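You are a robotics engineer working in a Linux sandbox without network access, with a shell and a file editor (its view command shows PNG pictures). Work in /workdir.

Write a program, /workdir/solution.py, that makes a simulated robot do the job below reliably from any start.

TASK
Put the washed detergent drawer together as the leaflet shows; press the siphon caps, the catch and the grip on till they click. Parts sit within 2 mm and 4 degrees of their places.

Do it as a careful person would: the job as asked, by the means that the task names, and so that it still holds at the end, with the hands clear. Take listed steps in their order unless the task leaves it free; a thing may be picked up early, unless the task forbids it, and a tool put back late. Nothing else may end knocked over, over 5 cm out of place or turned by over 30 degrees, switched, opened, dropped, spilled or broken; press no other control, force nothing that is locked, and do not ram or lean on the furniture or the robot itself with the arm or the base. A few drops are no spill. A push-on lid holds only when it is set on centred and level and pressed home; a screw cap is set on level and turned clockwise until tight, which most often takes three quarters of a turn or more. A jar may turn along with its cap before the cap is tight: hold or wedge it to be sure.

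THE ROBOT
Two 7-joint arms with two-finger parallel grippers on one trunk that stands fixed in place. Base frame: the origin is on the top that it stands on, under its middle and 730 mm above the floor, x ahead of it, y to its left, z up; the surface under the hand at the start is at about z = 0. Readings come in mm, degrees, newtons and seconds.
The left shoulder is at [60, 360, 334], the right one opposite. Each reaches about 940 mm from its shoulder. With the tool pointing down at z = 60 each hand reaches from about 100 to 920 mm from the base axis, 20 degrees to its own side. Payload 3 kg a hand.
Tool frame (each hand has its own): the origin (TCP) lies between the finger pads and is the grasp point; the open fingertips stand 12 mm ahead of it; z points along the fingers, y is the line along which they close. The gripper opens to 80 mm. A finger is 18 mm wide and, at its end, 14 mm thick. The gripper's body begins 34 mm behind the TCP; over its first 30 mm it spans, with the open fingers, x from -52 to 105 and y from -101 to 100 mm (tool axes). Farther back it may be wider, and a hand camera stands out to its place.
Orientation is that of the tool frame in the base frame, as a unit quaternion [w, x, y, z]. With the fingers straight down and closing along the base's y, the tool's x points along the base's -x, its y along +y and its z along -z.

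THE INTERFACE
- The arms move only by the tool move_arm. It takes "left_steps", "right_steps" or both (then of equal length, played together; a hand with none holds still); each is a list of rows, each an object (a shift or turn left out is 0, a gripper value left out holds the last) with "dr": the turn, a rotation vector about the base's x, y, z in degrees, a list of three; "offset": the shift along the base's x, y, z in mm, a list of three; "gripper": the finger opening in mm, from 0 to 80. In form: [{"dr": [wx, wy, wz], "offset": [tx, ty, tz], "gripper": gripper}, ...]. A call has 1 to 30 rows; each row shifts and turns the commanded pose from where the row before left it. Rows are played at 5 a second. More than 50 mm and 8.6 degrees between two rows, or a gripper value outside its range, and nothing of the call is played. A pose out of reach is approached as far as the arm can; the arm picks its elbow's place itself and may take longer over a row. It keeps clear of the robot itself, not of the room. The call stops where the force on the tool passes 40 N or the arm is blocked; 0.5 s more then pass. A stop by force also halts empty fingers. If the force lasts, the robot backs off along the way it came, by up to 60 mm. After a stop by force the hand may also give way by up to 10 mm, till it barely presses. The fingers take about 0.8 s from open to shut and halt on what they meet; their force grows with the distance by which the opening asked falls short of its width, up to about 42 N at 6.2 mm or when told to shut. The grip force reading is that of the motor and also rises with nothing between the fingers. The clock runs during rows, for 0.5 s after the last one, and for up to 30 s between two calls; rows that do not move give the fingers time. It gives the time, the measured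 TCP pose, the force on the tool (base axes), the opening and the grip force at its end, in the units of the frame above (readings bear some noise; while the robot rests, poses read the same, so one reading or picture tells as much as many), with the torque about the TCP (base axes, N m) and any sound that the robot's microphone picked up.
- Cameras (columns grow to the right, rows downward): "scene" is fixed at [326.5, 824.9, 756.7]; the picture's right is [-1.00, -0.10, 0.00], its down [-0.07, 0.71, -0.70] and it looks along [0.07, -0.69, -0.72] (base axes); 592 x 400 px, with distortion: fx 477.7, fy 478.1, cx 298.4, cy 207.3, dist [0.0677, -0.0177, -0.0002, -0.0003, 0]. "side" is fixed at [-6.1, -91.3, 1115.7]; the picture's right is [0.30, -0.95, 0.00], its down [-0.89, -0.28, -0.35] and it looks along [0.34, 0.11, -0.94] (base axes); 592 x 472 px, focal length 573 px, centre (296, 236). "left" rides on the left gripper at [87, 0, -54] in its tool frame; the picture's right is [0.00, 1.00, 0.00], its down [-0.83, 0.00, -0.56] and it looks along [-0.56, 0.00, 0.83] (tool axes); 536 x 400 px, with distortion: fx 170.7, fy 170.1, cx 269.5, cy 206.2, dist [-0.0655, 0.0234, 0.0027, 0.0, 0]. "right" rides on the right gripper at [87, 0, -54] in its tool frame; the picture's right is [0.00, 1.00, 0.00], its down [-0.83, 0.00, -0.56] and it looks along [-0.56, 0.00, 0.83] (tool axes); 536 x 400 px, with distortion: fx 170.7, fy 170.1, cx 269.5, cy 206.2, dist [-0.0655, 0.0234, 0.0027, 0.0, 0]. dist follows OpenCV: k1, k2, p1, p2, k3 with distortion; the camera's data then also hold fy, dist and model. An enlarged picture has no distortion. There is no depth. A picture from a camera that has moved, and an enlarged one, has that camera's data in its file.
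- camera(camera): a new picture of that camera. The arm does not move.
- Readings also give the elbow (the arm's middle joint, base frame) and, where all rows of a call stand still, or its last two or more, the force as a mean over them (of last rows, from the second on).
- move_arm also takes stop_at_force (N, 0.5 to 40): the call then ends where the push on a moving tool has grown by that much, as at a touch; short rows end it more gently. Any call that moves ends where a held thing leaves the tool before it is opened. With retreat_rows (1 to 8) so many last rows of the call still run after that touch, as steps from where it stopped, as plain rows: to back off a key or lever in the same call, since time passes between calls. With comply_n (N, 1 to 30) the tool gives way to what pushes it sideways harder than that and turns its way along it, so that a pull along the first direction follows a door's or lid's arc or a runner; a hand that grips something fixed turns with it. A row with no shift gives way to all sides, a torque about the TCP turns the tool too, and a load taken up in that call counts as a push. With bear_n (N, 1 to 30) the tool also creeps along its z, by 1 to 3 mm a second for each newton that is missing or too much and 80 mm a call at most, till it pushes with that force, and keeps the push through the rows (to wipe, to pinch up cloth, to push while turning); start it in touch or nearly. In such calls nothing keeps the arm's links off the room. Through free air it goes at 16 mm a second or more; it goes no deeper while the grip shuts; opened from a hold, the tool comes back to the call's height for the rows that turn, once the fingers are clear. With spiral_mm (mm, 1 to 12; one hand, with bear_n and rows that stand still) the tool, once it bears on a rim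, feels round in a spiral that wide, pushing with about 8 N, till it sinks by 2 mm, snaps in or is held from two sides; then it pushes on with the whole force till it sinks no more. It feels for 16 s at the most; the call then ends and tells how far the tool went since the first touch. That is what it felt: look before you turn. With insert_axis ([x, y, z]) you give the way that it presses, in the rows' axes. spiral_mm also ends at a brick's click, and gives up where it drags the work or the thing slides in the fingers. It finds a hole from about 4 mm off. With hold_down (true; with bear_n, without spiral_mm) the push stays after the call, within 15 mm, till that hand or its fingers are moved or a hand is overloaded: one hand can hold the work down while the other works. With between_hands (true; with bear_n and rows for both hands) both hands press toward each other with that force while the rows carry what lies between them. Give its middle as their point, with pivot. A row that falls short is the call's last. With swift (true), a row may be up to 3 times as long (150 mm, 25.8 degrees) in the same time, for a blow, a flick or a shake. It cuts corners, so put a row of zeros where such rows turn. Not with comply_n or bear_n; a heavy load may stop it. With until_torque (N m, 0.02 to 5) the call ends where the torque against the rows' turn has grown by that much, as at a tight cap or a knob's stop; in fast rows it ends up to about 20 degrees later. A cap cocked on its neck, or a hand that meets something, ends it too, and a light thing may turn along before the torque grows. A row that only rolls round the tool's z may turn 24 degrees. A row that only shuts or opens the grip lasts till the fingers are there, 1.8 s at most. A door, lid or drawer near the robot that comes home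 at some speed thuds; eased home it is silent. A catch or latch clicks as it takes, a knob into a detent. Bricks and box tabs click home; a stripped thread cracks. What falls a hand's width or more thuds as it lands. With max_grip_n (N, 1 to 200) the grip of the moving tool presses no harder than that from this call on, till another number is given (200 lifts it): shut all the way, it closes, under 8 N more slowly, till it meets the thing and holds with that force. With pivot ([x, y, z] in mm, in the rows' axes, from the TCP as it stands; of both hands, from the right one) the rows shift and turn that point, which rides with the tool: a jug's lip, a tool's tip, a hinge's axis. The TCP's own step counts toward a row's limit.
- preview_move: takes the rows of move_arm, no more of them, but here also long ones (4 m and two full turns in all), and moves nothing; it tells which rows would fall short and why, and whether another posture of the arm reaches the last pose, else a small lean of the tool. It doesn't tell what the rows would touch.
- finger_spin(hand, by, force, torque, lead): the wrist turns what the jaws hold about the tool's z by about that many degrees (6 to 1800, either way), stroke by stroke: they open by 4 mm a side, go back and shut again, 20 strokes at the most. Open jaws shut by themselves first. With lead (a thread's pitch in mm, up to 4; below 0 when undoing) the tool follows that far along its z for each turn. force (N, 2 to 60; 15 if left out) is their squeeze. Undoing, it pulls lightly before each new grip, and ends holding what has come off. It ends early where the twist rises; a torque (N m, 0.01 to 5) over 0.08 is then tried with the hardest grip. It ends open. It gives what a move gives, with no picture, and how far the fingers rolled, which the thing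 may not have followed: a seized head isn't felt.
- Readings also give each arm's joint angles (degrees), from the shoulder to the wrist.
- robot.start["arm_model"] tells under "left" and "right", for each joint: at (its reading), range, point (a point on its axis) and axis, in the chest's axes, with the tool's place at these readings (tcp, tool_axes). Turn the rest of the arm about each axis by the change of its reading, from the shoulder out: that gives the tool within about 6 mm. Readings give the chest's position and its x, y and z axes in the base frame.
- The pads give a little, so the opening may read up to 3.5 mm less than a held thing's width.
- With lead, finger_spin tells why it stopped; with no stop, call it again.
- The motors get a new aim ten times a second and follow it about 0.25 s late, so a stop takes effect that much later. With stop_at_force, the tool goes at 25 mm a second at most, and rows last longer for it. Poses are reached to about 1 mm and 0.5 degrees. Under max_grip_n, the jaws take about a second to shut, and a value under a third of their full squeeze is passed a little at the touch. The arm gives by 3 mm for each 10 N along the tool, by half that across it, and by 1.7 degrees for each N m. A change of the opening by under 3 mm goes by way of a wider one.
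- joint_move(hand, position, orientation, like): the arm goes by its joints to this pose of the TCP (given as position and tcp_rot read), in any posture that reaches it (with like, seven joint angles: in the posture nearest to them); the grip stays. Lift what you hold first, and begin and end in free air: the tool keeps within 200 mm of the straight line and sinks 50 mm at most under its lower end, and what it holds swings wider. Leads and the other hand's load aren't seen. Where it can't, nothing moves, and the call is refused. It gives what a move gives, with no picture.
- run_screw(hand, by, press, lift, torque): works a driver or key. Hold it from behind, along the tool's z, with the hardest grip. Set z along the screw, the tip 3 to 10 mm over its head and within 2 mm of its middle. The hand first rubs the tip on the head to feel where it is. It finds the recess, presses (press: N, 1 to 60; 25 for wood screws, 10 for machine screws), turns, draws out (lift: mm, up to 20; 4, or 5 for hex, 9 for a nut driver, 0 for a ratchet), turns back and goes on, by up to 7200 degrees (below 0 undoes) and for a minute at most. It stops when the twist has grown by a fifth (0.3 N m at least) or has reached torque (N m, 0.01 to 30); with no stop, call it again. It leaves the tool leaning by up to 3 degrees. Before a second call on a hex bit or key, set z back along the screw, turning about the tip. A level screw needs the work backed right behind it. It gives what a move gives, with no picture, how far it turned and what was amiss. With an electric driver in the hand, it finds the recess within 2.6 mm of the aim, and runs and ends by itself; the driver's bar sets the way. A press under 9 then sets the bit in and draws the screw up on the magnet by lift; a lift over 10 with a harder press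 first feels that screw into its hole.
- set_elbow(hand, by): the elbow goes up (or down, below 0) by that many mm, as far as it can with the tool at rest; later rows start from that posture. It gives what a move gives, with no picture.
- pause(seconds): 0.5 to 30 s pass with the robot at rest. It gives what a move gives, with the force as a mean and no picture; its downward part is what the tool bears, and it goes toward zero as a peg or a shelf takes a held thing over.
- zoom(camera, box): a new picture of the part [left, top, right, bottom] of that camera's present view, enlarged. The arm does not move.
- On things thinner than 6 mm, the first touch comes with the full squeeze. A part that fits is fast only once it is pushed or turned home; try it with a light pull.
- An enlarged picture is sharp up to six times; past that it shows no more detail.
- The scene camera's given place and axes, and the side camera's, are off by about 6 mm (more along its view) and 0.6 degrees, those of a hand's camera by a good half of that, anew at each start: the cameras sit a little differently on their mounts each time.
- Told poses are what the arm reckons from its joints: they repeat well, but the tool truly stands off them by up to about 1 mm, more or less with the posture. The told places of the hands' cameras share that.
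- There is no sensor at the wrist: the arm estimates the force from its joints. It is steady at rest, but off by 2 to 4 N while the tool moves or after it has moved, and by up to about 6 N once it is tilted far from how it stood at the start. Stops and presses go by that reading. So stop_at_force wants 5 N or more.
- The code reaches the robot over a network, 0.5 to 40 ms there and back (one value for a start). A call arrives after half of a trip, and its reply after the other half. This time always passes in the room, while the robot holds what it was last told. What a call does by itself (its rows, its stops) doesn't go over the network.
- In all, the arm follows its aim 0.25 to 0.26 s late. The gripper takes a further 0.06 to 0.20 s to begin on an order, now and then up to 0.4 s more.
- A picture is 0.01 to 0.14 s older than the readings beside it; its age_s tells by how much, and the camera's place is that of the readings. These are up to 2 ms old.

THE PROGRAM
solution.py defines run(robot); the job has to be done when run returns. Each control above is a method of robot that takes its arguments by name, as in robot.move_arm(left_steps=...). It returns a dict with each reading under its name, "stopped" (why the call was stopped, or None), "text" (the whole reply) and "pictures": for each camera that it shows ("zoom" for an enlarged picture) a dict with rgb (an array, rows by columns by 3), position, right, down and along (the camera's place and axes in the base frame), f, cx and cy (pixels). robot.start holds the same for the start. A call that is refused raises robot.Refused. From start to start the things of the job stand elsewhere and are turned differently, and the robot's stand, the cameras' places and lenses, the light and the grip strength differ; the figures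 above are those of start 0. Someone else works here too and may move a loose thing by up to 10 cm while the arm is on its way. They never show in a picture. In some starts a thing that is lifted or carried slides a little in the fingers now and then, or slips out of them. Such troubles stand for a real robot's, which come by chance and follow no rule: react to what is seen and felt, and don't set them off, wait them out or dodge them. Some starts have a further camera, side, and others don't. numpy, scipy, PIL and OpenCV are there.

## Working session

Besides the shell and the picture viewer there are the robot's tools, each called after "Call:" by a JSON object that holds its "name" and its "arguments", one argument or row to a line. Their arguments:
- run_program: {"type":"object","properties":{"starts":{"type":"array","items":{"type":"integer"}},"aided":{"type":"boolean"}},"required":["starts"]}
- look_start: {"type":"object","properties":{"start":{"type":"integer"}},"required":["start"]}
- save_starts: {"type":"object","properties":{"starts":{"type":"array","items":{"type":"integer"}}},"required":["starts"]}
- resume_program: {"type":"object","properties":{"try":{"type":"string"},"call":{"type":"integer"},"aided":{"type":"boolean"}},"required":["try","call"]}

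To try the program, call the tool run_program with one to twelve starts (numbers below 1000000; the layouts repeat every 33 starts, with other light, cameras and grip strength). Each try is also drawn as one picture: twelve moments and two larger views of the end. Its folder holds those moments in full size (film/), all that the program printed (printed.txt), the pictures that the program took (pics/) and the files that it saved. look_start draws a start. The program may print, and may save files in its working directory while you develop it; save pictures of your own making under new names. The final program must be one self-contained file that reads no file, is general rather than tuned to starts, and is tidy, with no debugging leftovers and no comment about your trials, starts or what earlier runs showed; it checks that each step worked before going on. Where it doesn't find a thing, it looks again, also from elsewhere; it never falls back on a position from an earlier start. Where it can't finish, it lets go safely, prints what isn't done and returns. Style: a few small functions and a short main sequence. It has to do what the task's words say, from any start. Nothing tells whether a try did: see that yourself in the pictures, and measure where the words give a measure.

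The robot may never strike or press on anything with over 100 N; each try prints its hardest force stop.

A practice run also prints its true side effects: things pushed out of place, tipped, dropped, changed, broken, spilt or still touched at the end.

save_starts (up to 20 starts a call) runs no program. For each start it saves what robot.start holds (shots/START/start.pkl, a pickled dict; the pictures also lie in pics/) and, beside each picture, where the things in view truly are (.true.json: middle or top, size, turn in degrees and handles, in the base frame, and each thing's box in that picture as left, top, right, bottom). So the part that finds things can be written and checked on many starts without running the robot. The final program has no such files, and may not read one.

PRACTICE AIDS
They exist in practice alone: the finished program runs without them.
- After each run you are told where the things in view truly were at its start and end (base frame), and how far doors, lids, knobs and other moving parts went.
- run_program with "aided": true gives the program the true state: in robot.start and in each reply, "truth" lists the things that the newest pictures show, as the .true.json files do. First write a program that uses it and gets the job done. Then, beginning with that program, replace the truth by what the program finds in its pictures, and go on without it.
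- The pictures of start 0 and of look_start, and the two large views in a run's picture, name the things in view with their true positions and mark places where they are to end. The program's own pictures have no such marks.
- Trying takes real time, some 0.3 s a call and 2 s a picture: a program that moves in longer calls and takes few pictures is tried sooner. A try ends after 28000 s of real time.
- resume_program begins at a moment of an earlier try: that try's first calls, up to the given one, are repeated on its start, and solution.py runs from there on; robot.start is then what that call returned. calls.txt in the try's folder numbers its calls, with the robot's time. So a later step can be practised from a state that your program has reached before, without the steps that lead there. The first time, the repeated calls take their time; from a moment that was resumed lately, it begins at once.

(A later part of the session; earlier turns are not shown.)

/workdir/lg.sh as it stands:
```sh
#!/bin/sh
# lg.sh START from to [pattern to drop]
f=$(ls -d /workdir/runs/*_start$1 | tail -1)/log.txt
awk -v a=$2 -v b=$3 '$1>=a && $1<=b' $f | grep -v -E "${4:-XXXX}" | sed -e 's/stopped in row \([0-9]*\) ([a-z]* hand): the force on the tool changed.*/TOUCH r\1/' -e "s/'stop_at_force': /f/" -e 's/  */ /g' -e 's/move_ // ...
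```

Call:
{"name": "run_program", "arguments": {
  "starts": [50,44,70,74,86,87,92,84,52,63,34,56],
  "aided": true
}}

```text
start 50: the program ran to its end; ended at 914 s after 509 calls; force stops 0; side effects: none; picture: runs/014_start50/film.png
truly, at the start (base frame, mm): detergent drawer body middle [315.0, 26.0, 28.0], turned 3.0 degrees; long divider middle [273.0, 198.0, 32.0], turned -173.0 degrees; short divider middle [348.0, 275.0, 29.0], turned -90.0 degrees; liquid gate middle [288.0, 275.0, 37.0], turned -90.0 degrees; filling cover middle [320.0, -366.0, 11.0], turned -91.0 degrees; front panel middle [599.0, -323.0, 41.0], turned -90.0 degrees; siphon cap middle [216.0, -258.0, 20.0], turned -156.0 degrees; siphon cap middle [421.0, -247.0, 20.0], turned 85.0 degrees; pull grip middle [145.0, -180.0, 8.0], turned -94.0 degrees; release catch middle [170.0, -354.0, 15.0], turned 113.0 degrees; leaflet middle [655.0, 4.0, 133.0], turned -89.0 degrees
truly, at the end (base frame, mm): detergent drawer body middle [312.0, 27.0, 28.0], turned 3.0 degrees; long divider middle [298.0, 28.0, 30.0], turned 3.0 degrees; short divider middle [296.0, 62.0, 27.0], turned -87.0 degrees; liquid gate middle [350.0, -5.0, 35.0], turned -88.0 degrees; filling cover middle [296.0, 62.0, 62.0], turned 3.0 degrees; front panel middle [171.0, 19.0, 42.0], turned 3.0 degrees; siphon cap middle [236.0, 60.0, 27.0], turned -77.0 degrees; siphon cap middle [356.0, 66.0, 27.0], turned 159.0 degrees; pull grip middle [162.0, 19.0, 84.0], turned 3.0 degrees; release catch middle [435.0, 33.0, 45.0], turned 3.0 degrees
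real 1967 cpu 337

start 44: the program ran to its end; ended at 1139 s after 511 calls; force stops 0; side effects: none; picture: runs/014_start44/film.png
truly, at the start (base frame, mm): detergent drawer body middle [341.0, -32.0, 28.0], turned -88.0 degrees; long divider middle [207.0, 190.0, 7.0], turned -167.0 degrees; short divider middle [298.0, 325.0, 29.0], turned -90.0 degrees; liquid gate middle [238.0, 325.0, 37.0], turned -90.0 degrees; filling cover middle [247.0, -432.0, 11.0], turned -90.0 degrees; front panel middle [440.0, -306.0, 41.0], turned -179.0 degrees; siphon cap middle [154.0, -119.0, 20.0], turned 161.0 degrees; siphon cap middle [173.0, -420.0, 20.0], turned -62.0 degrees; pull grip middle [544.0, -349.0, 8.0], turned 56.0 degrees; release catch middle [158.0, -61.0, 15.0], turned -1.0 degrees; leaflet middle [580.0, 114.0, 133.0], turned -84.0 degrees
truly, at the end (base frame, mm): detergent drawer body middle [343.0, -32.0, 28.0], turned -88.0 degrees; long divider middle [346.0, -18.0, 30.0], turned -88.0 degrees; short divider middle [379.0, -17.0, 27.0], turned -178.0 degrees; liquid gate middle [310.0, -69.0, 35.0], turned -178.0 degrees; filling cover middle [247.0, -432.0, 11.0], turned -90.0 degrees; front panel middle [526.0, 475.0, 41.0], turned 0.0 degrees; siphon cap middle [377.0, 43.0, 27.0], turned -110.0 degrees; siphon cap middle [597.0, -219.0, 11.0], turned -162.0 degrees; pull grip middle [449.0, -323.0, 8.0], turned 89.0 degrees; release catch middle [158.0, -61.0, 15.0], turned -1.0 degrees
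65 the long divider slipped out of the fingers
344 no camera gets a view
373 no camera gets a view
504 no camera gets a view
Stopped: no camera gets a view. Not fitted: green siphon cap, filling cover, release catch, front panel, pull grip
real 2150 cpu 449

start 70: the program ran to its end; ended at 1000 s after 498 calls; force stops 0; side effects: none; picture: runs/014_start70/film.png
truly, at the start (base frame, mm): detergent drawer body middle [229.0, 136.0, 28.0], turned -68.0 degrees; long divider middle [410.0, 457.0, 6.0], turned 92.0 degrees; short divider middle [298.0, 425.0, 29.0], turned -90.0 degrees; liquid gate middle [238.0, 425.0, 37.0], turned -90.0 degrees; filling cover middle [275.0, -183.0, 11.0], turned -93.0 degrees; front panel middle [442.0, -115.0, 41.0], turned -93.0 degrees; siphon cap middle [633.0, -113.0, 20.0], turned -7.0 degrees; siphon cap middle [152.0, -114.0, 20.0], turned -29.0 degrees; pull grip middle [122.0, -220.0, 8.0], turned 172.0 degrees; release catch middle [456.0, -186.0, 15.0], turned 93.0 degrees; leaflet middle [542.0, 156.0, 133.0], turned -99.0 degrees
truly, at the end (base frame, mm): detergent drawer body middle [229.0, 137.0, 28.0], turned -69.0 degrees; long divider middle [227.0, 151.0, 30.0], turned -69.0 degrees; short divider middle [257.0, 163.0, 27.0], turned 21.0 degrees; liquid gate middle [212.0, 91.0, 35.0], turned -159.0 degrees; filling cover middle [257.0, 163.0, 62.0], turned 111.0 degrees; front panel middle [178.0, 268.0, 42.0], turned -69.0 degrees; siphon cap middle [237.0, 219.0, 27.0], turned 4.0 degrees; siphon cap middle [281.0, 107.0, 27.0], turned 89.0 degrees; pull grip middle [175.0, 276.0, 84.0], turned -69.0 degrees; release catch middle [274.0, 22.0, 45.0], turned -69.0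 degrees
162 the left arm fell short
179 the left arm fell short
247 no camera gets a view
356 the release catch is not where it was
real 1987 cpu 355

start 74: the program ran to its end; ended at 844 s after 270 calls; force stops 0; side effects: none; picture: runs/014_start74/film.png
truly, at the start (base frame, mm): detergent drawer body middle [391.0, 55.0, 28.0], turned -76.0 degrees; long divider middle [189.0, 318.0, 26.0], turned 63.0 degrees; short divider middle [348.0, 425.0, 29.0], turned -90.0 degrees; liquid gate middle [288.0, 425.0, 37.0], turned -90.0 degrees; filling cover middle [189.0, -12.0, 11.0], turned -114.0 degrees; front panel middle [478.0, -225.0, 41.0], turned -168.0 degrees; siphon cap middle [285.0, -226.0, 20.0], turned 117.0 degrees; siphon cap middle [214.0, 179.0, 20.0], turned 160.0 degrees; pull grip middle [158.0, -205.0, 8.0], turned 8.0 degrees; release catch middle [319.0, -133.0, 15.0], turned 92.0 degrees; leaflet middle [661.0, 88.0, 133.0], turned -90.0 degrees
truly, at the end (base frame, mm): detergent drawer body middle [391.0, 55.0, 28.0], turned -76.0 degrees; long divider middle [196.0, 390.0, 7.0], turned 59.0 degrees; short divider middle [348.0, 425.0, 29.0], turned -90.0 degrees; liquid gate middle [288.0, 425.0, 37.0], turned -90.0 degrees; filling cover middle [189.0, -12.0, 11.0], turned -114.0 degrees; front panel middle [478.0, -225.0, 41.0], turned -168.0 degrees; siphon cap middle [285.0, -226.0, 20.0], turned 117.0 degrees; siphon cap middle [214.0, 179.0, 20.0], turned 160.0 degrees; pull grip middle [350.0, -426.0, 8.0], turned 1.0 degrees; release catch middle [319.0, -133.0, 15.0], turned 92.0 degrees
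72 the long divider slipped out of the fingers
174 no camera gets a view
198 no hand gets at the long divider or its seat
212 no hand gets at the long divider or its seat
226 no hand gets at the long divider or its seat
Stopped: no hand gets at the long divider or its seat. Not fitted: long divider, short divider, liquid gate, blue siphon cap, green siphon cap, filling cover, release catch, front panel, pull grip
real 3911 cpu 2363

start 86: the program ran to its end; ended at 838 s after 461 calls; force stops 1, the hardest at 40 N; side effects: none; picture: runs/014_start86/film.png
truly, at the start (base frame, mm): detergent drawer body middle [248.0, 90.0, 28.0], turned 18.0 degrees; long divider middle [447.0, 383.0, 26.0], turned 106.0 degrees; short divider middle [348.0, 325.0, 29.0], turned -90.0 degrees; liquid gate middle [288.0, 325.0, 37.0], turned -90.0 degrees; filling cover middle [256.0, -181.0, 11.0], turned -169.0 degrees; front panel middle [433.0, -349.0, 41.0], turned 88.0 degrees; siphon cap middle [436.0, 39.0, 20.0], turned 62.0 degrees; siphon cap middle [220.0, -76.0, 20.0], turned 90.0 degrees; pull grip middle [464.0, -238.0, 8.0], turned 14.0 degrees; release catch middle [198.0, -386.0, 15.0], turned 130.0 degrees; leaflet middle [629.0, -18.0, 133.0], turned -94.0 degrees
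truly, at the end (base frame, mm): detergent drawer body middle [246.0, 90.0, 28.0], turned 17.0 degrees; long divider middle [232.0, 89.0, 30.0], turned 17.0 degrees; short divider middle [222.0, 121.0, 27.0], turned -73.0 degrees; liquid gate middle [290.0, 69.0, 35.0], turned -74.0 degrees; filling cover middle [222.0, 121.0, 62.0], turned -163.0 degrees; front panel middle [111.0, 50.0, 42.0], turned 17.0 degrees; siphon cap middle [164.0, 104.0, 27.0], turned -3.0 degrees; siphon cap middle [279.0, 139.0, 27.0], turned 108.0 degrees; pull grip middle [103.0, 48.0, 84.0], turned 17.0 degrees; release catch middle [363.0, 126.0, 45.0], turned 16.0 degrees
386 the pull grip slipped out of the fingers
411 the pull grip slipped out of the fingers
real 1744 cpu 285

start 87: the program ran to its end; ended at 939 s after 528 calls; force stops 1, the hardest at 40 N; side effects: none; picture: runs/014_start87/film.png
truly, at the start (base frame, mm): detergent drawer body middle [156.0, 108.0, 28.0], turned -97.0 degrees; long divider middle [306.0, 283.0, 26.0], turned 0.0 degrees; short divider middle [348.0, 425.0, 29.0], turned -90.0 degrees; liquid gate middle [288.0, 425.0, 37.0], turned -90.0 degrees; filling cover middle [446.0, -242.0, 11.0], turned 171.0 degrees; front panel middle [338.0, -112.0, 41.0], turned -86.0 degrees; siphon cap middle [352.0, 103.0, 20.0], turned -137.0 degrees; siphon cap middle [498.0, -111.0, 20.0], turned -99.0 degrees; pull grip middle [201.0, -300.0, 8.0], turned 141.0 degrees; release catch middle [293.0, 51.0, 15.0], turned -101.0 degrees; leaflet middle [577.0, 256.0, 133.0], turned -81.0 degrees
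truly, at the end (base frame, mm): detergent drawer body middle [172.0, 104.0, 28.0], turned -83.0 degrees; long divider middle [173.0, 119.0, 30.0], turned -83.0 degrees; short divider middle [205.0, 123.0, 27.0], turned -174.0 degrees; liquid gate middle [144.0, 65.0, 35.0], turned 7.0 degrees; filling cover middle [205.0, 122.0, 62.0], turned -83.0 degrees; front panel middle [155.0, 244.0, 43.0], turned -83.0 degrees; siphon cap middle [199.0, 182.0, 27.0], turned -106.0 degrees; siphon cap middle [214.0, 63.0, 27.0], turned -72.0 degrees; pull grip middle [154.0, 251.0, 84.0], turned -83.0 degrees; release catch middle [186.0, -18.0, 45.0], turned -83.0 degrees
85 the long divider did not go in
155 the left arm fell short
178 the left arm fell short
300 the filling cover is not where it was
454 the front panel does not sit right
real 1928 cpu 318

start 92: the program ran to its end; ended at 727 s after 397 calls; force stops 0; side effects: none; picture: runs/014_start92/film.png
truly, at the start (base frame, mm): detergent drawer body middle [271.0, 184.0, 28.0], turned 179.0 degrees; long divider middle [379.0, 371.0, 6.0], turned -3.0 degrees; short divider middle [348.0, 525.0, 29.0], turned -90.0 degrees; liquid gate middle [288.0, 525.0, 37.0], turned -90.0 degrees; filling cover middle [309.0, -79.0, 11.0], turned -95.0 degrees; front panel middle [132.0, -84.0, 41.0], turned -172.0 degrees; siphon cap middle [118.0, 71.0, 20.0], turned 55.0 degrees; siphon cap middle [223.0, 18.0, 20.0], turned -38.0 degrees; pull grip middle [471.0, 44.0, 8.0], turned 3.0 degrees; release catch middle [270.0, 72.0, 15.0], turned -174.0 degrees; leaflet middle [664.0, 230.0, 133.0], turned -89.0 degrees
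truly, at the end (base frame, mm): detergent drawer body middle [268.0, 185.0, 28.0], turned -168.0 degrees; long divider middle [283.0, 185.0, 30.0], turned -168.0 degrees; short divider middle [289.0, 153.0, 27.0], turned 101.0 degrees; liquid gate middle [226.0, 210.0, 35.0], turned -78.0 degrees; filling cover middle [289.0, 153.0, 62.0], turned 12.0 degrees; front panel middle [406.0, 214.0, 43.0], turned -168.0 degrees; siphon cap middle [348.0, 164.0, 27.0], turned -102.0 degrees; siphon cap middle [230.0, 140.0, 27.0], turned 12.0 degrees; pull grip middle [413.0, 215.0, 84.0], turned -168.0 degrees; release catch middle [148.0, 160.0, 45.0], turned -168.0 degrees
178 the left arm fell short
real 1572 cpu 243

start 84: the program ran to its end; ended at 644 s after 371 calls; force stops 0; side effects: none; picture: runs/014_start84/film.png
truly, at the start (base frame, mm): detergent drawer body middle [407.0, 126.0, 28.0], turned -96.0 degrees; long divider middle [170.0, 341.0, 26.0], turned 76.0 degrees; short divider middle [348.0, 425.0, 29.0], turned -90.0 degrees; liquid gate middle [288.0, 425.0, 37.0], turned -90.0 degrees; filling cover middle [305.0, -185.0, 11.0], turned -98.0 degrees; front panel middle [504.0, -283.0, 41.0], turned -109.0 degrees; siphon cap middle [266.0, 186.0, 20.0], turned -29.0 degrees; siphon cap middle [251.0, 32.0, 20.0], turned -23.0 degrees; pull grip middle [160.0, -157.0, 8.0], turned -106.0 degrees; release catch middle [402.0, -71.0, 15.0], turned 139.0 degrees
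truly, at the end (base frame, mm): detergent drawer body middle [410.0, 131.0, 28.0], turned -97.0 degrees; long divider middle [414.0, 145.0, 30.0], turned -97.0 degrees; short divider middle [447.0, 141.0, 27.0], turned 173.0 degrees; liquid gate middle [373.0, 99.0, 35.0], turned -7.0 degrees; filling cover middle [447.0, 141.0, 62.0], turned -97.0 degrees; front panel middle [426.0, 271.0, 43.0], turned -97.0 degrees; siphon cap middle [455.0, 201.0, 27.0], turned -29.0 degrees; siphon cap middle [441.0, 81.0, 27.0], turned -66.0 degrees; pull grip middle [427.0, 279.0, 84.0], turned -97.0 degrees; release catch middle [396.0, 9.0, 45.0], turned -97.0 degrees
real 1346 cpu 191

start 52: the program ran to its end; ended at 738 s after 393 calls; force stops 0; side effects: none; picture: runs/014_start52/film.png
truly, at the start (base frame, mm): detergent drawer body middle [152.0, 74.0, 28.0], turned 94.0 degrees; long divider middle [453.0, 232.0, 14.0], turned -56.0 degrees; short divider middle [348.0, 225.0, 29.0], turned -90.0 degrees; liquid gate middle [288.0, 225.0, 37.0], turned -90.0 degrees; filling cover middle [329.0, -593.0, 11.0], turned -94.0 degrees; front panel middle [461.0, -521.0, 41.0], turned 12.0 degrees; siphon cap middle [275.0, -413.0, 20.0], turned -80.0 degrees; siphon cap middle [278.0, -125.0, 20.0], turned 4.0 degrees; pull grip middle [314.0, -302.0, 8.0], turned 5.0 degrees; release catch middle [317.0, -190.0, 15.0], turned 162.0 degrees; leaflet middle [578.0, -153.0, 133.0], turned -81.0 degrees
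truly, at the end (base frame, mm): detergent drawer body middle [166.0, 113.0, 28.0], turned 91.0 degrees; long divider middle [163.0, 99.0, 30.0], turned 91.0 degrees; short divider middle [129.0, 98.0, 27.0], turned 1.0 degrees; liquid gate middle [198.0, 149.0, 35.0], turned 1.0 degrees; filling cover middle [130.0, 98.0, 62.0], turned 91.0 degrees; front panel middle [168.0, -28.0, 43.0], turned 91.0 degrees; siphon cap middle [130.0, 38.0, 27.0], turned -22.0 degrees; siphon cap middle [128.0, 158.0, 27.0], turned 113.0 degrees; pull grip middle [169.0, -35.0, 84.0], turned 91.0 degrees; release catch middle [163.0, 236.0, 45.0], turned 91.0 degrees
real 1652 cpu 260

start 63: the program ran to its end; ended at 822 s after 497 calls; force stops 0; side effects: none; picture: runs/014_start63/film.png
truly, at the start (base frame, mm): detergent drawer body middle [297.0, 266.0, 28.0], turned 166.0 degrees; long divider middle [153.0, 509.0, 26.0], turned 95.0 degrees; short divider middle [348.0, 525.0, 29.0], turned -90.0 degrees; liquid gate middle [288.0, 525.0, 37.0], turned -90.0 degrees; filling cover middle [381.0, 42.0, 11.0], turned 1.0 degrees; front panel middle [366.0, -142.0, 41.0], turned 120.0 degrees; siphon cap middle [205.0, -233.0, 20.0], turned -109.0 degrees; siphon cap middle [663.0, 21.0, 20.0], turned 43.0 degrees; pull grip middle [206.0, 72.0, 8.0], turned 173.0 degrees; release catch middle [222.0, -94.0, 15.0], turned -172.0 degrees; leaflet middle [612.0, 329.0, 133.0], turned -97.0 degrees
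truly, at the end (base frame, mm): detergent drawer body middle [315.0, 259.0, 28.0], turned 177.0 degrees; long divider middle [328.0, 256.0, 30.0], turned 177.0 degrees; short divider middle [327.0, 223.0, 27.0], turned -94.0 degrees; liquid gate middle [281.0, 295.0, 35.0], turned -94.0 degrees; filling cover middle [326.0, 223.0, 62.0], turned -3.0 degrees; front panel middle [455.0, 251.0, 42.0], turned 177.0 degrees; siphon cap middle [386.0, 218.0, 27.0], turned -99.0 degrees; siphon cap middle [266.0, 225.0, 27.0], turned 0.0 degrees; pull grip middle [463.0, 251.0, 84.0], turned 177.0 degrees; release catch middle [192.0, 267.0, 45.0], turned 176.0 degrees
144 the left arm fell short
190 the left arm fell short
203 the short divider slipped out of the fingers
256 the left arm fell short
real 1599 cpu 244

start 34: the program ran to its end; ended at 607 s after 338 calls; force stops 1, the hardest at 40 N; side effects: none; picture: runs/014_start34/film.png
truly, at the start (base frame, mm): detergent drawer body middle [295.0, 150.0, 28.0], turned -179.0 degrees; long divider middle [424.0, 363.0, 32.0], turned -63.0 degrees; short divider middle [348.0, 425.0, 29.0], turned -90.0 degrees; liquid gate middle [288.0, 425.0, 37.0], turned -90.0 degrees; filling cover middle [305.0, -372.0, 11.0], turned 164.0 degrees; front panel middle [553.0, -256.0, 41.0], turned -83.0 degrees; siphon cap middle [483.0, -151.0, 20.0], turned 167.0 degrees; siphon cap middle [247.0, -31.0, 20.0], turned 152.0 degrees; pull grip middle [424.0, -39.0, 8.0], turned 172.0 degrees; release catch middle [266.0, 26.0, 15.0], turned -3.0 degrees; leaflet middle [634.0, 91.0, 133.0], turned -89.0 degrees
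truly, at the end (base frame, mm): detergent drawer body middle [295.0, 147.0, 28.0], turned -179.0 degrees; long divider middle [308.0, 144.0, 30.0], turned -179.0 degrees; short divider middle [309.0, 111.0, 27.0], turned -88.0 degrees; liquid gate middle [258.0, 179.0, 35.0], turned -89.0 degrees; filling cover middle [309.0, 112.0, 62.0], turned -179.0 degrees; front panel middle [435.0, 150.0, 43.0], turned -179.0 degrees; siphon cap middle [369.0, 111.0, 27.0], turned -160.0 degrees; siphon cap middle [249.0, 109.0, 27.0], turned 8.0 degrees; pull grip middle [443.0, 150.0, 84.0], turned -179.0 degrees; release catch middle [172.0, 144.0, 45.0], turned -179.0 degrees
real 1359 cpu 201

start 56: the program ran to its end; ended at 796 s after 569 calls; force stops 0; side effects: none; picture: runs/014_start56/film.png
truly, at the start (base frame, mm): detergent drawer body middle [208.0, 154.0, 28.0], turned -179.0 degrees; long divider middle [471.0, 419.0, 26.0], turned 95.0 degrees; short divider middle [348.0, 425.0, 29.0], turned -90.0 degrees; liquid gate middle [288.0, 425.0, 37.0], turned -90.0 degrees; filling cover middle [139.0, -180.0, 11.0], turned 102.0 degrees; front panel middle [433.0, 150.0, 41.0], turned -157.0 degrees; siphon cap middle [323.0, -165.0, 20.0], turned -25.0 degrees; siphon cap middle [146.0, 18.0, 20.0], turned -114.0 degrees; pull grip middle [494.0, -132.0, 8.0], turned 112.0 degrees; release catch middle [432.0, -321.0, 15.0], turned 44.0 degrees; leaflet middle [640.0, 224.0, 133.0], turned -95.0 degrees
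truly, at the end (base frame, mm): detergent drawer body middle [278.0, 147.0, 28.0], turned -149.0 degrees; long divider middle [293.0, 151.0, 30.0], turned -149.0 degrees; short divider middle [375.0, -25.0, 23.0], turned 90.0 degrees; liquid gate middle [288.0, 425.0, 37.0], turned -90.0 degrees; filling cover middle [139.0, -180.0, 11.0], turned 102.0 degrees; front panel middle [475.0, 172.0, 11.0], turned 55.0 degrees; siphon cap middle [323.0, -165.0, 20.0], turned -25.0 degrees; siphon cap middle [146.0, 18.0, 20.0], turned -114.0 degrees; pull grip middle [494.0, -132.0, 8.0], turned 112.0 degrees; release catch middle [432.0, -321.0, 15.0], turned 44.0 degrees
142 the short divider did not go in
144 the left arm has no clear way
144 the left arm has no clear way
144 the left arm has no clear way
222 no camera gets a view
489 no camera gets a view
538 the drawer body is not where it was
Stopped: the left arm has no clear way. Not fitted: short divider, liquid gate, blue siphon cap, green siphon cap, filling cover, release catch, front panel, pull grip
real 1853 cpu 339
```

```bash
cd /workdir; ./lg.sh 56 100 160 'fit |truth' 230 | tail -80
```

```text
 100 217 REFUSED joint_move it found no way there; nothing moved
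 101 217 go l joint -> [377.2, 503.4, 160.0] F [0.8, -1.9, 0.4] w 79.6 
 102 218 REFUSED joint_move it found no way there; nothing moved
 103 218 REFUSED joint_move it found no way there; nothing moved
 104 218 go l 3 [-13.4 -36. -29.3] -> [363.5, 467.1, 131.1] F [-0.1, -0.6, 0.6] w 79.6 
 105 219 REFUSED joint_move it found no way there; nothing moved
 106 219 go l 3 [-16.3 -41.8 -25. ] -> [347.0, 425.1, 106.3] F [0.5, -0.2, -0.6] w 79.6 
 108 221 grab l 1 [0 0 0] -> [347.1, 425.1, 106.4] F [0.4, -0.3, -0.5] w 20.2 
 109 223 approach l 7 [ -0. -0.5 -30.3] {f12} -> [347.3, 424.4, 75.9] F [0.7, -0.4, 1.1] w 20.2 
 110 225 approach l 4 [ -0.2 0.2 -17.8] {f12} -> [346.7, 424.2, 58.3] F [0.6, -0.1, 0.7] w 20.2 
 111 227 approach l 3 [ 0.4 0.4 -12.2] {f12} -> [347.6, 425.2, 46.2] F [0.2, -0.1, 0.7] w 20.2 
 112 228 grab l 1 [0 0 0] -> [347.6, 425.2, 46.1] F [0.1, -0.2, 0.6] w 3.5 
 113 229 pick l 5 [ 0. 0. 47.] -> [347.5, 425.9, 92.4] F [-1.0, -0.2, -0.8] w 3.5 
 113 233 < pick left cpu 0 
 113 233 > next_move short divider
 113 233 < next_move short divider cpu 0 
 113 233 > insert left
 114 233 go l joint -> [415.3, 267.0, 161.2] F [-0.9, -0.1, -1.6] w 3.5 
 115 236 go l joint -> [472.9, 358.2, 236.7] F [-1.8, 2.2, -0.8] w 3.5 
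 116 239 go l joint -> [356.9, 235.3, 141.2] F [-2.0, -0.5, -0.5] w 3.5 
 117 240 REFUSED joint_move it found no way there; nothing moved
 118 240 go l joint -> [294.3, 176.2, 122.6] F [-0.1, -0.8, -0.7] w 3.5 
 119 242 REFUSED joint_move it found no way there; nothing moved
 120 242 REFUSED joint_move it found no way there; nothing moved
 121 242 go l joint -> [277.7, 161.5, 121.3] F [0.2, -0.3, -0.6] w 3.5 
 122 243 REFUSED joint_move it found no way there; nothing moved
 123 243 go l 2 [-19.8 -14. 0. ] -> [257.5, 147.7, 121.1] F [0.1, -0.2, -0.3] w 3.5 
 124 244 REFUSED joint_move it found no way there; nothing moved
 125 244 REFUSED joint_move it found no way there; nothing moved
 126 244 go l 2 [-22.4 -11.6 2. ] -> [234.9, 135.9, 123.4] F [-0.1, -0.4, -0.3] w 3.5 
 127 246 REFUSED joint_move it found no way there; nothing moved
 128 246 go l 2 [-14.8 -17.1 3.5] -> [220.4, 119.1, 127.1] F [0.6, -1.1, -0.3] w 3.5 
 128 247 > aim left
 130 247 go r joint -> [409.5, -150.1, 529.7] F [0.6, -0.6, 3.5] w 80.1 
 131 250 go r joint -> [325.1, 47.0, 368.9] F [-1.4, 0.7, 1.2] w 80.1 
 134 251 go r joint -> [409.4, -151.4, 529.7] F [-1.3, 2.6, 2.3] w 80.1 
 135 254 go r joint -> [320.9, -360.2, 660.0] F [-0.9, 1.2, 2.7] w 80.1 
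 136 256 < aim left cpu 2 
 137 256 approach l 3 [ 1.9 -1.4 -11.6] {f12} -> [222.6, 117.0, 115.5] F [-0.2, -0.5, 0.8] w 3.5 
 138 258 approach l 2 [-0.4 0.6 -9.1] {f12} -> [222.4, 118.2, 106.3] F [0.5, -0.3, 0.7] w 3.5 
 139 259 approach l 2 [-0.2 -0.6 -6.9] {f12} -> [222.3, 117.0, 99.2] F [-0.5, -0.5, 0.7] w 3.5 
 139 260 > press_home left
 140 260 press_home l 28 [ 0. 0. -60.8] {f8} -> [221.6, 117.4, 68.8] F [-0.3, -0.9, -0.5] w 3.5 
 141 266 feel_around l 29 [ 0. -0. 0.] {'bear_n': 6, 'insert_axis': [0, 0, -1]} -> [221.6, 117.3, 67.8] F [-0.5, -0.7, -0.1] w 3.5 left hand out of reach, approached as far as the arm can: row 1 (row 1: the arm would meet the robo
 142 267 press_home l 15 [ 0. 0. -29.4] {f8} -> [221.7, 117.4, 67.7] F [-0.3, -0.5, -0.1] w 3.5 
 142 271 < FAILED press_home left : the short divider did not go in
 143 271 insert l 12 [ 0. 0. 59.7] -> [221.7, 117.4, 67.8] F [-0.4, -0.4, 0.0] w 3.5 stops so far: 1 stopped in row 1 (left hand): the arm was blocked (arm near the robot's body); the commanded pose is now the measured one
 144 271 insert r pause {'seconds': 0.5} -> [321.3, -359.8, 659.6] F [-1.3, -0.2, 1.7] w 80.1 stops so far: 1
 144 272 < FAILED insert left : the short divider did not go in
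 144 272 > next_move short divider
 144 272 < next_move short divider cpu 0 
 144 272 > insert left
 144 272 < FAILED insert left : the left arm has no clear way
 144 272 > next_move short divider
 144 272 < next_move short divider cpu 0 
 144 272 > insert left
 144 272 < FAILED insert left : the left arm has no clear way
 144 272 > next_move short divider
 144 272 < next_move short divider cpu 0 
 144 272 > insert left
 144 272 < FAILED insert left : the left arm has no clear way
 144 272 > next_move short divider
 144 272 < next_move short divider cpu 0 
 144 272 > insert left
 145 272 REFUSED joint_move it found no way there; nothing moved
 146 272 go l joint -> [318.1, 128.7, 95.1] F [0.3, -0.9, -0.1] w 3.5 stops so far: 1
 147 304 go l joint -> [405.6, 172.4, 132.1] F [-0.2, -1.8, 0.5] w 3.5 stops so far: 1
 148 305 go l joint -> [496.9, 325.4, 214.4] F [1.0, -2.1, -0.3] w 3.5 stops so far: 1
 149 307 go l joint -> [464.3, 274.9, 177.2] F [0.9, -0.8, 0.4] w 3.5 stops so far: 1
 150 310 go l joint -> [393.7, 213.5, 132.5] F [0.6, -1.4, 0.5] w 3.5 stops so far: 1
 151 312 go l joint -> [302.9, 141.5, 131.8] F [-0.2, -1.4, -0.4] w 3.5 stops so far: 1
 152 314 go l joint -> [221.0, 116.3, 127.0] F [-0.1, -0.9, 0.4] w 3.5 stops so far: 1
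 152 316 > aim left
 154 316 go r joint -> [471.5, -139.1, 407.7] F [0.8, 0.3, 2.9] w 80.1 stops so far: 1
 155 319 REFUSED joint_move it found no way there; nothing moved
 156 319 go r joint -> [429.9, -17.3, 325.5] F [1.7, 0.7, 1.6] w 80.1 stops so far: 1
 157 321 REFUSED joint_move it found no way there; nothing moved
 158 321 REFUSED joint_move it found no way there; nothing moved
 159 321 go r joint -> [411.0, 13.3, 324.2] F [1.2, 0.2, 2.3] w 80.1 stops so far: 1
 160 322 REFUSED joint_move it found no way there; nothing moved
```

```bash
cd /workdir && grep truth runs/014_start56/log.txt | grep -E 'body|panel|short' | cut -c1-100 | head -50
```

```text
   1     0    truth detergent drawer body (208.0, 154.0, 28.0) -179.0 0
   1     0    truth short divider (348.0, 425.0, 29.0) -90.0 0
   1     0    truth front panel (433.0, 150.0, 41.0) -157.0 0
 112   228    truth short divider (347.0, 425.0, 29.0) -90.0 0
 113   229    truth short divider (347.0, 426.0, 76.0) -90.0 0
 114   233    truth short divider (409.0, 259.0, 148.0) -121.0 37
 115   236    truth short divider (464.0, 351.0, 225.0) -148.0 43
 116   239    truth short divider (349.0, 236.0, 127.0) 151.0 28
 118   240    truth short divider (291.0, 179.0, 107.0) 121.0 16
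 121   242    truth short divider (275.0, 164.0, 105.0) 113.0 13
 123   243    truth short divider (256.0, 149.0, 105.0) 106.0 9
 126   244    truth short divider (234.0, 137.0, 107.0) 98.0 5
 128   246    truth short divider (221.0, 119.0, 110.0) 91.0 0
 129   247    truth short divider (220.0, 119.0, 110.0) 91.0 0
 137   256    truth short divider (223.0, 117.0, 99.0) 91.0 0
 138   258    truth short divider (222.0, 118.0, 90.0) 91.0 0
 139   259    truth short divider (222.0, 117.0, 83.0) 90.0 0
 140   260    truth detergent drawer body (207.0, 154.0, 28.0) -179.0 0
 140   260    truth short divider (222.0, 118.0, 52.0) 91.0 0
 141   266    truth short divider (222.0, 117.0, 51.0) 91.0 0
 142   267    truth short divider (222.0, 118.0, 51.0) 91.0 0
 146   272    truth detergent drawer body (278.0, 147.0, 28.0) -149.0 0
 146   272    truth short divider (320.0, 127.0, 79.0) 132.0 8
 146   272    truth front panel (475.0, 172.0, 11.0) 55.0 90
 147   304    truth short divider (410.0, 171.0, 116.0) 172.0 17
 148   305    truth short divider (506.0, 326.0, 201.0) -103.0 33
 149   307    truth short divider (473.0, 277.0, 163.0) -63.0 31
 150   310    truth short divider (400.0, 215.0, 117.0) -17.0 24
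 151   312    truth short divider (307.0, 142.0, 116.0) 32.0 14
 152   314    truth short divider (221.0, 116.0, 110.0) 91.0 0
 164   323    truth short divider (221.0, 117.0, 110.0) 91.0 0
 492   595    truth short divider (288.0, 48.0, 113.0) 78.0 16
 494   596    truth short divider (357.0, -8.0, 112.0) 57.0 26
 495   598    truth short divider (378.0, -53.0, 106.0) 37.0 26
 496   600    truth short divider (375.0, -24.0, 56.0) 0.0 0
 497   602    truth short divider (374.0, -24.0, 23.0) 0.0 0
 511   630    truth short divider (374.0, -23.0, 23.0) 0.0 1
 512   631    truth short divider (374.0, -23.0, 54.0) 0.0 0
 513   632    truth short divider (331.0, 31.0, 102.0) 30.0 1
 514   634    truth short divider (222.0, 117.0, 110.0) 91.0 0
 515   636    truth short divider (222.0, 118.0, 110.0) 91.0 0
 516   636    truth short divider (223.0, 117.0, 110.0) 91.0 0
 542   688    truth short divider (309.0, 122.0, 110.0) 121.0 0
 557   740    truth short divider (309.0, 123.0, 110.0) 121.0 0
 563   781    truth short divider (353.0, 35.0, 94.0) 106.0 3
 564   783    truth short divider (375.0, -24.0, 56.0) 90.0 1
 565   784    truth short divider (375.0, -25.0, 23.0) 90.0 1
 566   788    truth short divider (375.0, -25.0, 23.0) 90.0 0
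```

```bash
cd /workdir && grep -h -E "out of reach|blocked" runs/014_*/log.txt | sed -e 's/  */ /g' -e 's/F \[.*w [0-9.]*//' -e 's/out of reach, approached as far as the arm can//' | cut -c1-250; sed -n 140,143p runs/014_start56/calls.txt | cut -c1-300; ls runs/014_start56; for d in runs/014_*; do echo $d $(grep -c REFUSED $d/log.txt); done
```

```text
 284 531 go l move_ 2 [ -8. 17.2 -28.5] -> [42.2, -120.7, 164.5] : the arm would meet the robot's body; short by 17.0 mm and 3.0 degrees) head pan, tilt: [-11.5, 60.9]
 348 563 go l move_ 2 [ -1.3 3.8 -29.7] -> [66.4, -140.2, 241.1] : the arm would meet the robot's body; short by 6.0 mm and 1.0 degrees) head pan, tilt: [-11.5, 60.9]
 136 283 press_home l move_ 28 [ 0. 0. -60.4] {'stop_at_force': 8} -> [182.1, 86.1, 50.6] : joint 3, 4, 7 at its end (1 is at the shoulder); short by 5.0 mm and 1.0 degrees)
 137 288 press_home l move_ 16 [ 0. 0. -16.] {'stop_at_force': 14} -> [181.4, 86.1, 46.1] : joint 3, 7 at its end (1 is at the shoulder); short by 3.0 mm and 1.0 degrees)
 141 266 feel_around l move_ 29 [ 0. -0. 0.] {'bear_n': 6, 'insert_axis': [0, 0, -1]} -> [221.6, 117.3, 67.8] : the arm would meet the robot's body; short by 0.0 mm and 0.0 degrees)
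 143 271 insert l move_ 12 [ 0. 0. 59.7] -> [221.7, 117.4, 67.8] the measured one
 161 322 go r move_ 2 [-22.5 27.7 6.4] -> [390.9, 37.6, 329.8] : the arm would meet the other arm; short by 3.0 mm and 1.0 degrees) stops so far: 1
 164 323 go r move_ 2 [-24.2 27.9 14.6] -> [390.5, 38.1, 329.8] : the arm would meet the other arm; short by 20.0 mm and 6.0 degrees) stops so far: 1
 185 339 go r move_ 3 [-38.1 20.6 -31.7] -> [382.1, 213.8, 216.3] : the arm would meet the other arm; short by 15.0 mm and 3.0 degrees) stops so far: 1
 196 352 go r move_ 3 [-27.3 23. -24.7] -> [375.7, 27.7, 388.7] : the arm would meet the other arm; short by 5.0 mm and 0.0 degrees) stops so far: 1
 207 363 go r move_ 2 [-15.5 12. -4.5] -> [430.7, -10.9, 289.9] : the arm would meet the other arm; short by 9.0 mm and 2.0 degrees) stops so far: 1
 212 364 go r move_ 2 [-17.3 12. -5.8] -> [430.9, -10.9, 290.1] : the arm would meet the other arm; short by 11.0 mm and 3.0 degrees) stops so far: 1
 222 368 go r move_ 1 [ -7.4 -5.5 -16.2] -> [435.1, -32.4, 281.9] : the arm would meet the other arm; short by 19.0 mm and 7.0 degrees) stops so far: 1
 230 372 go r move_ 2 [-14.2 14.7 12.1] -> [392.7, 21.6, 328.6] : the arm would meet the other arm; short by 7.0 mm and 3.0 degrees) stops so far: 1
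 234 372 go r move_ 2 [-14.9 16.1 13.3] -> [392.7, 21.6, 328.7] : the arm would meet the other arm; short by 13.0 mm and 4.0 degrees) stops so far: 1
 255 390 go r move_ 3 [-34.9 20.4 -30.1] -> [383.3, 212.8, 217.5] : the arm would meet the other arm; short by 16.0 mm and 3.0 degrees) stops so far: 1
 266 401 go r move_ 3 [-21. -6.1 -51.8] -> [373.5, 52.2, 418.1] : the arm would meet the other arm; short by 14.0 mm and 2.0 degrees) stops so far: 1
 273 404 go r move_ 1 [ -2.9 4.6 -18.6] -> [359.8, 31.6, 412.3] : the arm would meet the other arm; short by 15.0 mm and 1.0 degrees) stops so far: 1
 302 427 go r move_ 3 [-33. 24.5 -20.3] -> [416.3, 160.0, 213.3] : the arm would meet the other arm; short by 14.0 mm and 3.0 degrees) stops so far: 1
 313 441 go r move_ 3 [-23.9 15.2 -33.1] -> [376.0, 32.2, 400.3] : the arm would meet the other arm; short by 11.0 mm and 2.0 degrees) stops so far: 1
 329 455 go r move_ 3 [-14.7 24.5 31.3] -> [394.4, -11.9, 262.6] : the arm would meet the other arm; short by 8.0 mm and 2.0 degrees) stops so far: 1
 343 466 go r move_ 2 [-19.9 7.4 -26.3] -> [386.1, 184.9, 256.8] : the arm would meet the other arm; short by 6.0 mm and 1.0 degrees) stops so far: 1
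 345 468 go r move_ 2 [-16.2 7.4 -26.3] -> [385.9, 184.9, 256.6] : the arm would meet the other arm; short by 16.0 mm and 3.0 degrees) stops so far: 1
 355 472 go r move_ 1 [-6.1 -9.3 -3.3] -> [374.9, 102.9, 417.1] : the arm would meet the other arm; short by 12.0 mm and 3.0 degrees) stops so far: 1
 357 472 go r move_ 2 [ -8.8 -17.4 -11.6] -> [375.0, 102.9, 417.1] : the arm would meet the other arm; short by 11.0 mm and 4.0 degrees) stops so far: 1
 362 473 go r move_ 1 [-4.9 -8.5 -9.2] -> [374.4, 101.7, 416.6] : the arm would meet the other arm; short by 13.0 mm and 2.0 degrees) stops so far: 1
 386 499 go r move_ 4 [-44.7 24.9 -32.1] -> [390.2, 204.9, 176.7] : the arm would meet the other arm; short by 13.0 mm and 1.0 degrees) stops so far: 1
 397 513 go r move_ 2 [ -5.3 -3.5 -20.6] -> [380.1, 56.5, 410.8] : the arm would meet the other arm; short by 9.0 mm and 1.0 degrees) stops so far: 1
 400 514 go r move_ 2 [ -7.2 -4.3 -24.5] -> [380.4, 56.6, 410.0] : the arm would meet the other arm; short by 12.0 mm and 2.0 degrees) stops so far: 1
 422 528 go r move_ 1 [-8.1 10.6 12.1] -> [399.0, 4.5, 294.2] : the arm would meet the other arm; short by 6.0 mm and 1.0 degrees) stops so far: 1
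 426 529 go r move_ 1 [-8.8 11.2 13. ] -> [399.1, 4.9, 294.0] : the arm would meet the other arm; short by 19.0 mm and 5.0 degrees) stops so far: 1
 451 556 go r move_ 4 [-43.6 18.2 -40. ] -> [383.1, 215.8, 186.3] : the arm would meet the other arm; short by 15.0 mm and 2.0 degrees) stops so far: 1
 462 570 go r move_ 3 [-32.2 16.7 -24.4] -> [381.5, 39.5, 367.7] : the arm would meet the other arm; short by 10.0 mm and 1.0 degrees) stops so far: 1
 484 584 go r move_ 2 [-12.9 11.5 23.8] -> [396.6, 21.2, 284.8] : the arm would meet the other arm; short by 6.0 mm and 1.0 degrees) stops so far: 1
 489 585 go r move_ 2 [ 4.3 -6.4 -20.9] -> [397.0, 20.8, 282.2] : the arm would meet the other arm; short by 8.0 mm and 2.0 degrees) stops so far: 1
 86 196 go r move_ 2 [-11.2 27.9 -7.9] -> [450.2, 201.7, 379.4] : the arm would meet the other arm; short by 4.0 mm and 1.0 degrees)
 88 197 go r move_ 2 [-11.1 30.7 -5.8] -> [450.2, 201.7, 379.5] : the arm would meet the other arm; short by 17.0 mm and 5.0 degrees)
 142 269 go l move_ 2 [ -8.8 -13.1 -2.9] -> [322.1, 262.2, 152.5] : the arm would meet the robot's body; short by 8.0 mm and 4.0 degrees)
 144 270 go l move_ 3 [-19.3 -32.5 -25.5] -> [322.2, 262.3, 152.6] : the arm would meet the robot's body; short by 15.0 mm and 4.0 degrees)
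 149 271 go l move_ 2 [-0.6 1.2 0.9] -> [322.2, 262.3, 152.6] : the arm would meet the robot's body; short by 1.0 mm and 4.0 degrees)
 151 272 go l move_ 3 [-1.1 0.4 1.7] -> [322.2, 262.3, 152.6] : the arm would meet the robot's body; short by 1.0 mm and 5.0 degrees)
 154 273 go l move_ 3 [-1.1 0.4 1.7] -> [322.2, 262.3, 152.6] : the arm would meet the robot's body; short by 1.0 mm and 5.0 degrees)
 156 274 go l move_ 5 [-2.2 -1.2 2.8] -> [322.2, 262.3, 152.6] : the arm would meet the robot's body; short by 1.0 mm and 6.0 degrees)
 160 274 go l move_ 3 [-1.1 0.4 1.7] -> [322.2, 262.3, 152.6] : the arm would meet the robot's body; short by 1.0 mm and 5.0 degrees)
 162 275 go l move_ 5 [-2.2 -1.2 2.8] -> [322.2, 262.3, 152.6] : the arm would meet the robot's body; short by 1.0 mm and 6.0 degrees)
 165 276 go l move_ 5 [-2.2 -1.2 2.8] -> [322.2, 262.3, 152.6] : the arm would meet the robot's body; short by 1.0 mm and 6.0 degrees)
 167 277 go l move_ 9 [-4.4 -4.8 2.7] -> [322.2, 262.3, 152.6] : the arm would meet the robot's body; short by 1.0 mm and 7.0 degrees)
 172 278 go l move_ 3 [-1.1 0.4 1.7] -> [322.2, 262.3, 152.6] : the arm would meet the robot's body; short by 1.0 mm and 5.0 degrees)
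 174 278 go l move_ 5 [-2.2 -1.2 2.8] -> [322.2, 262.3, 152.6] : the arm would meet the robot's body; short by 1.0 mm and 6.0 degrees)
 177 279 go l move_ 5 [-2.2 -1.2 2.8] -> [322.2, 262.3, 152.6] : the arm would meet the robot's body; short by 1.0 mm and 6.0 degrees)
 179 280 go l move_ 9 [-4.4 -4.8 2.7] -> [322.2, 262.3, 152.6] : the arm would meet the robot's body; short by 1.0 mm and 7.0 degrees)
 183 281 go l move_ 5 [-2.2 -1.2 2.8] -> [322.2, 262.3, 152.6] : the arm would meet the robot's body; short by 1.0 mm and 6.0 degrees)
 185 282 go l move_ 9 [-4.4 -4.8 2.7] -> [322.2, 262.3, 152.6] : the arm would meet the robot's body; short by 1.0 mm and 7.0 degrees)
 188 282 go l move_ 9 [-4.4 -4.8 2.7] -> [322.2, 262.3, 152.6] : the arm would meet the robot's body; short by 1.0 mm and 7.0 degrees)
 190 283 go l move_ 17 [ -9.9 -15.3 -6.5] -> [322.2, 262.3, 152.6] : the arm would meet the robot's body; short by 1.0 mm and 8.0 degrees)
 254 385 approach l move_ 7 [ 1.2 -2.3 -31.5] {'stop_at_force': 12} -> [286.8, 525.1, 98.3] : the arm would meet the robot's body; short by 4.0 mm and 0.0 degrees)
 160 340 approach l move_ 7 [ 1.3 -1.2 -30.2] {'stop_at_force': 12} -> [237.5, 424.0, 112.0] : the arm would meet the robot's body; short by 4.0 mm and 0.0 degrees)
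 162 342 release l move_ 6 [-0.1 -0.1 60. ] -> [238.0, 423.8, 155.5] : the arm would meet the robot's body; short by 4.0 mm and 0.0 degrees)
 177 370 approach l move_ 7 [ 1. -0.1 -30.1] {'stop_at_force': 12} -> [237.5, 424.1, 110.6] : the arm would meet the robot's body; short by 4.0 mm and 0.0 degrees)
 123 257 go l move_ 1 [ 0.6 -12.5 -4.6] -> [198.8, 515.2, 140.2] : the arm would meet the robot's body; short by 11.0 mm and 3.0 degrees)
 126 258 go l move_ 1 [ 0.3 -17.6 -3.4] -> [198.8, 515.4, 140.3] : the arm would meet the robot's body; short by 18.0 mm and 5.0 degrees)
 147 288 go r move_ 4 [-32.2 46.1 -40.6] -> [373.9, 24.2, 391.4] : the arm would meet the other arm; short by 11.0 mm and 1.0 degrees)
 155 293 go r move_ 1 [-0.8 2.5 -9.9] -> [364.4, 32.5, 411.9] : the arm would meet the other arm; short by 8.0 mm and 1.0 degrees)
 158 294 go r move_ 1 [ -1.5 3.8 -12.6] -> [364.4, 32.4, 412.0] : the arm would meet the other arm; short by 13.0 mm and 1.0 degrees)
 166 298 go r move_ 1 [ -1.1 6.6 -15.1] -> [363.2, 28.8, 403.7] : the arm would meet the other arm; short by 7.0 mm and 0.0 degrees)
 168 299 go r move_ 2 [ -3. 14.5 -28.8] -> [363.3, 28.7, 403.8] : the arm would meet the other arm; short by 16.0 mm and 1.0 degrees)
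 147 269 go l move_ 1 [-11.6 -4.4 -10. ] -> [196.9, 120.9, 132.1] : the arm would meet the robot's body; short by 8.0 mm and 1.0 degrees)
 154 276 approach l move_ 4 [ -3.3 -4.3 -17.1] {'stop_at_force': 12} -> [197.1, 120.9, 132.2] : the arm would meet the robot's body; short by 5.0 mm and 0.0 degrees)
 160 278 go l move_ 1 [-0.1 1.7 2.8] -> [196.9, 120.4, 127.2] : the arm would meet the robot's body; short by 3.0 mm and 7.0 degrees)
 162 279 go l move_ 2 [0.3 1.6 5.1] -> [196.9, 120.4, 127.7] : the arm would meet the robot's body; short by 2.0 mm and 7.0 degrees)
 165 280 go l move_ 2 [-0.1 1.8 4.7] -> [197.0, 120.4, 127.7] : the arm would meet the robot's body; short by 2.0 mm and 7.0 degrees)
 167 280 go l move_ 4 [0.8 1.8 8.4] -> [197.0, 120.4, 127.7] : the arm would meet the robot's body; short by 2.0 mm and 7.0 degrees)
 171 281 go l move_ 2 [-0.4 1.8 4.7] -> [197.0, 120.4, 127.7] : the arm would meet the robot's body; short by 3.0 mm and 7.0 degrees)
 173 282 go l move_ 4 [0.4 1.9 8.5] -> [197.0, 120.4, 127.7] : the arm would meet the robot's body; short by 2.0 mm and 7.0 degrees)
 176 283 go l move_ 4 [0.4 1.9 8.5] -> [197.0, 120.4, 127.7] : the arm would meet the robot's body; short by 2.0 mm and 7.0 degrees)
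 178 283 go l move_ 8 [ 1.9 2.5 13.2] -> [197.0, 120.4, 128.6] : the arm would meet the robot's body; short by 1.0 mm and 4.0 degrees)
 193 299 go r move_ 3 [-24.1 25.6 20.2] -> [360.2, 47.8, 320.4] : the arm would meet the other arm; short by 3.0 mm and 1.0 degrees)
 176 334 approach l move_ 4 [ -1.5 0.3 -17.7] {'stop_at_force': 12} -> [289.6, 523.5, 80.0] : the arm would meet the robot's body; short by 4.0 mm and 0.0 degrees)
140 322.8 s move_arm
141 323.6 s move_arm
142 325.6 s joint_move
143 327.6 s joint_move
calls.txt
film
film.png
log.pkl
log.txt
pics
printed.txt
solution.py
runs/014_start34 6
runs/014_start44 0
runs/014_start50 58
runs/014_start52 12
runs/014_start56 187
runs/014_start63 60
runs/014_start70 7
runs/014_start74 18
runs/014_start84 21
runs/014_start86 26
runs/014_start87 37
runs/014_start92 15
```

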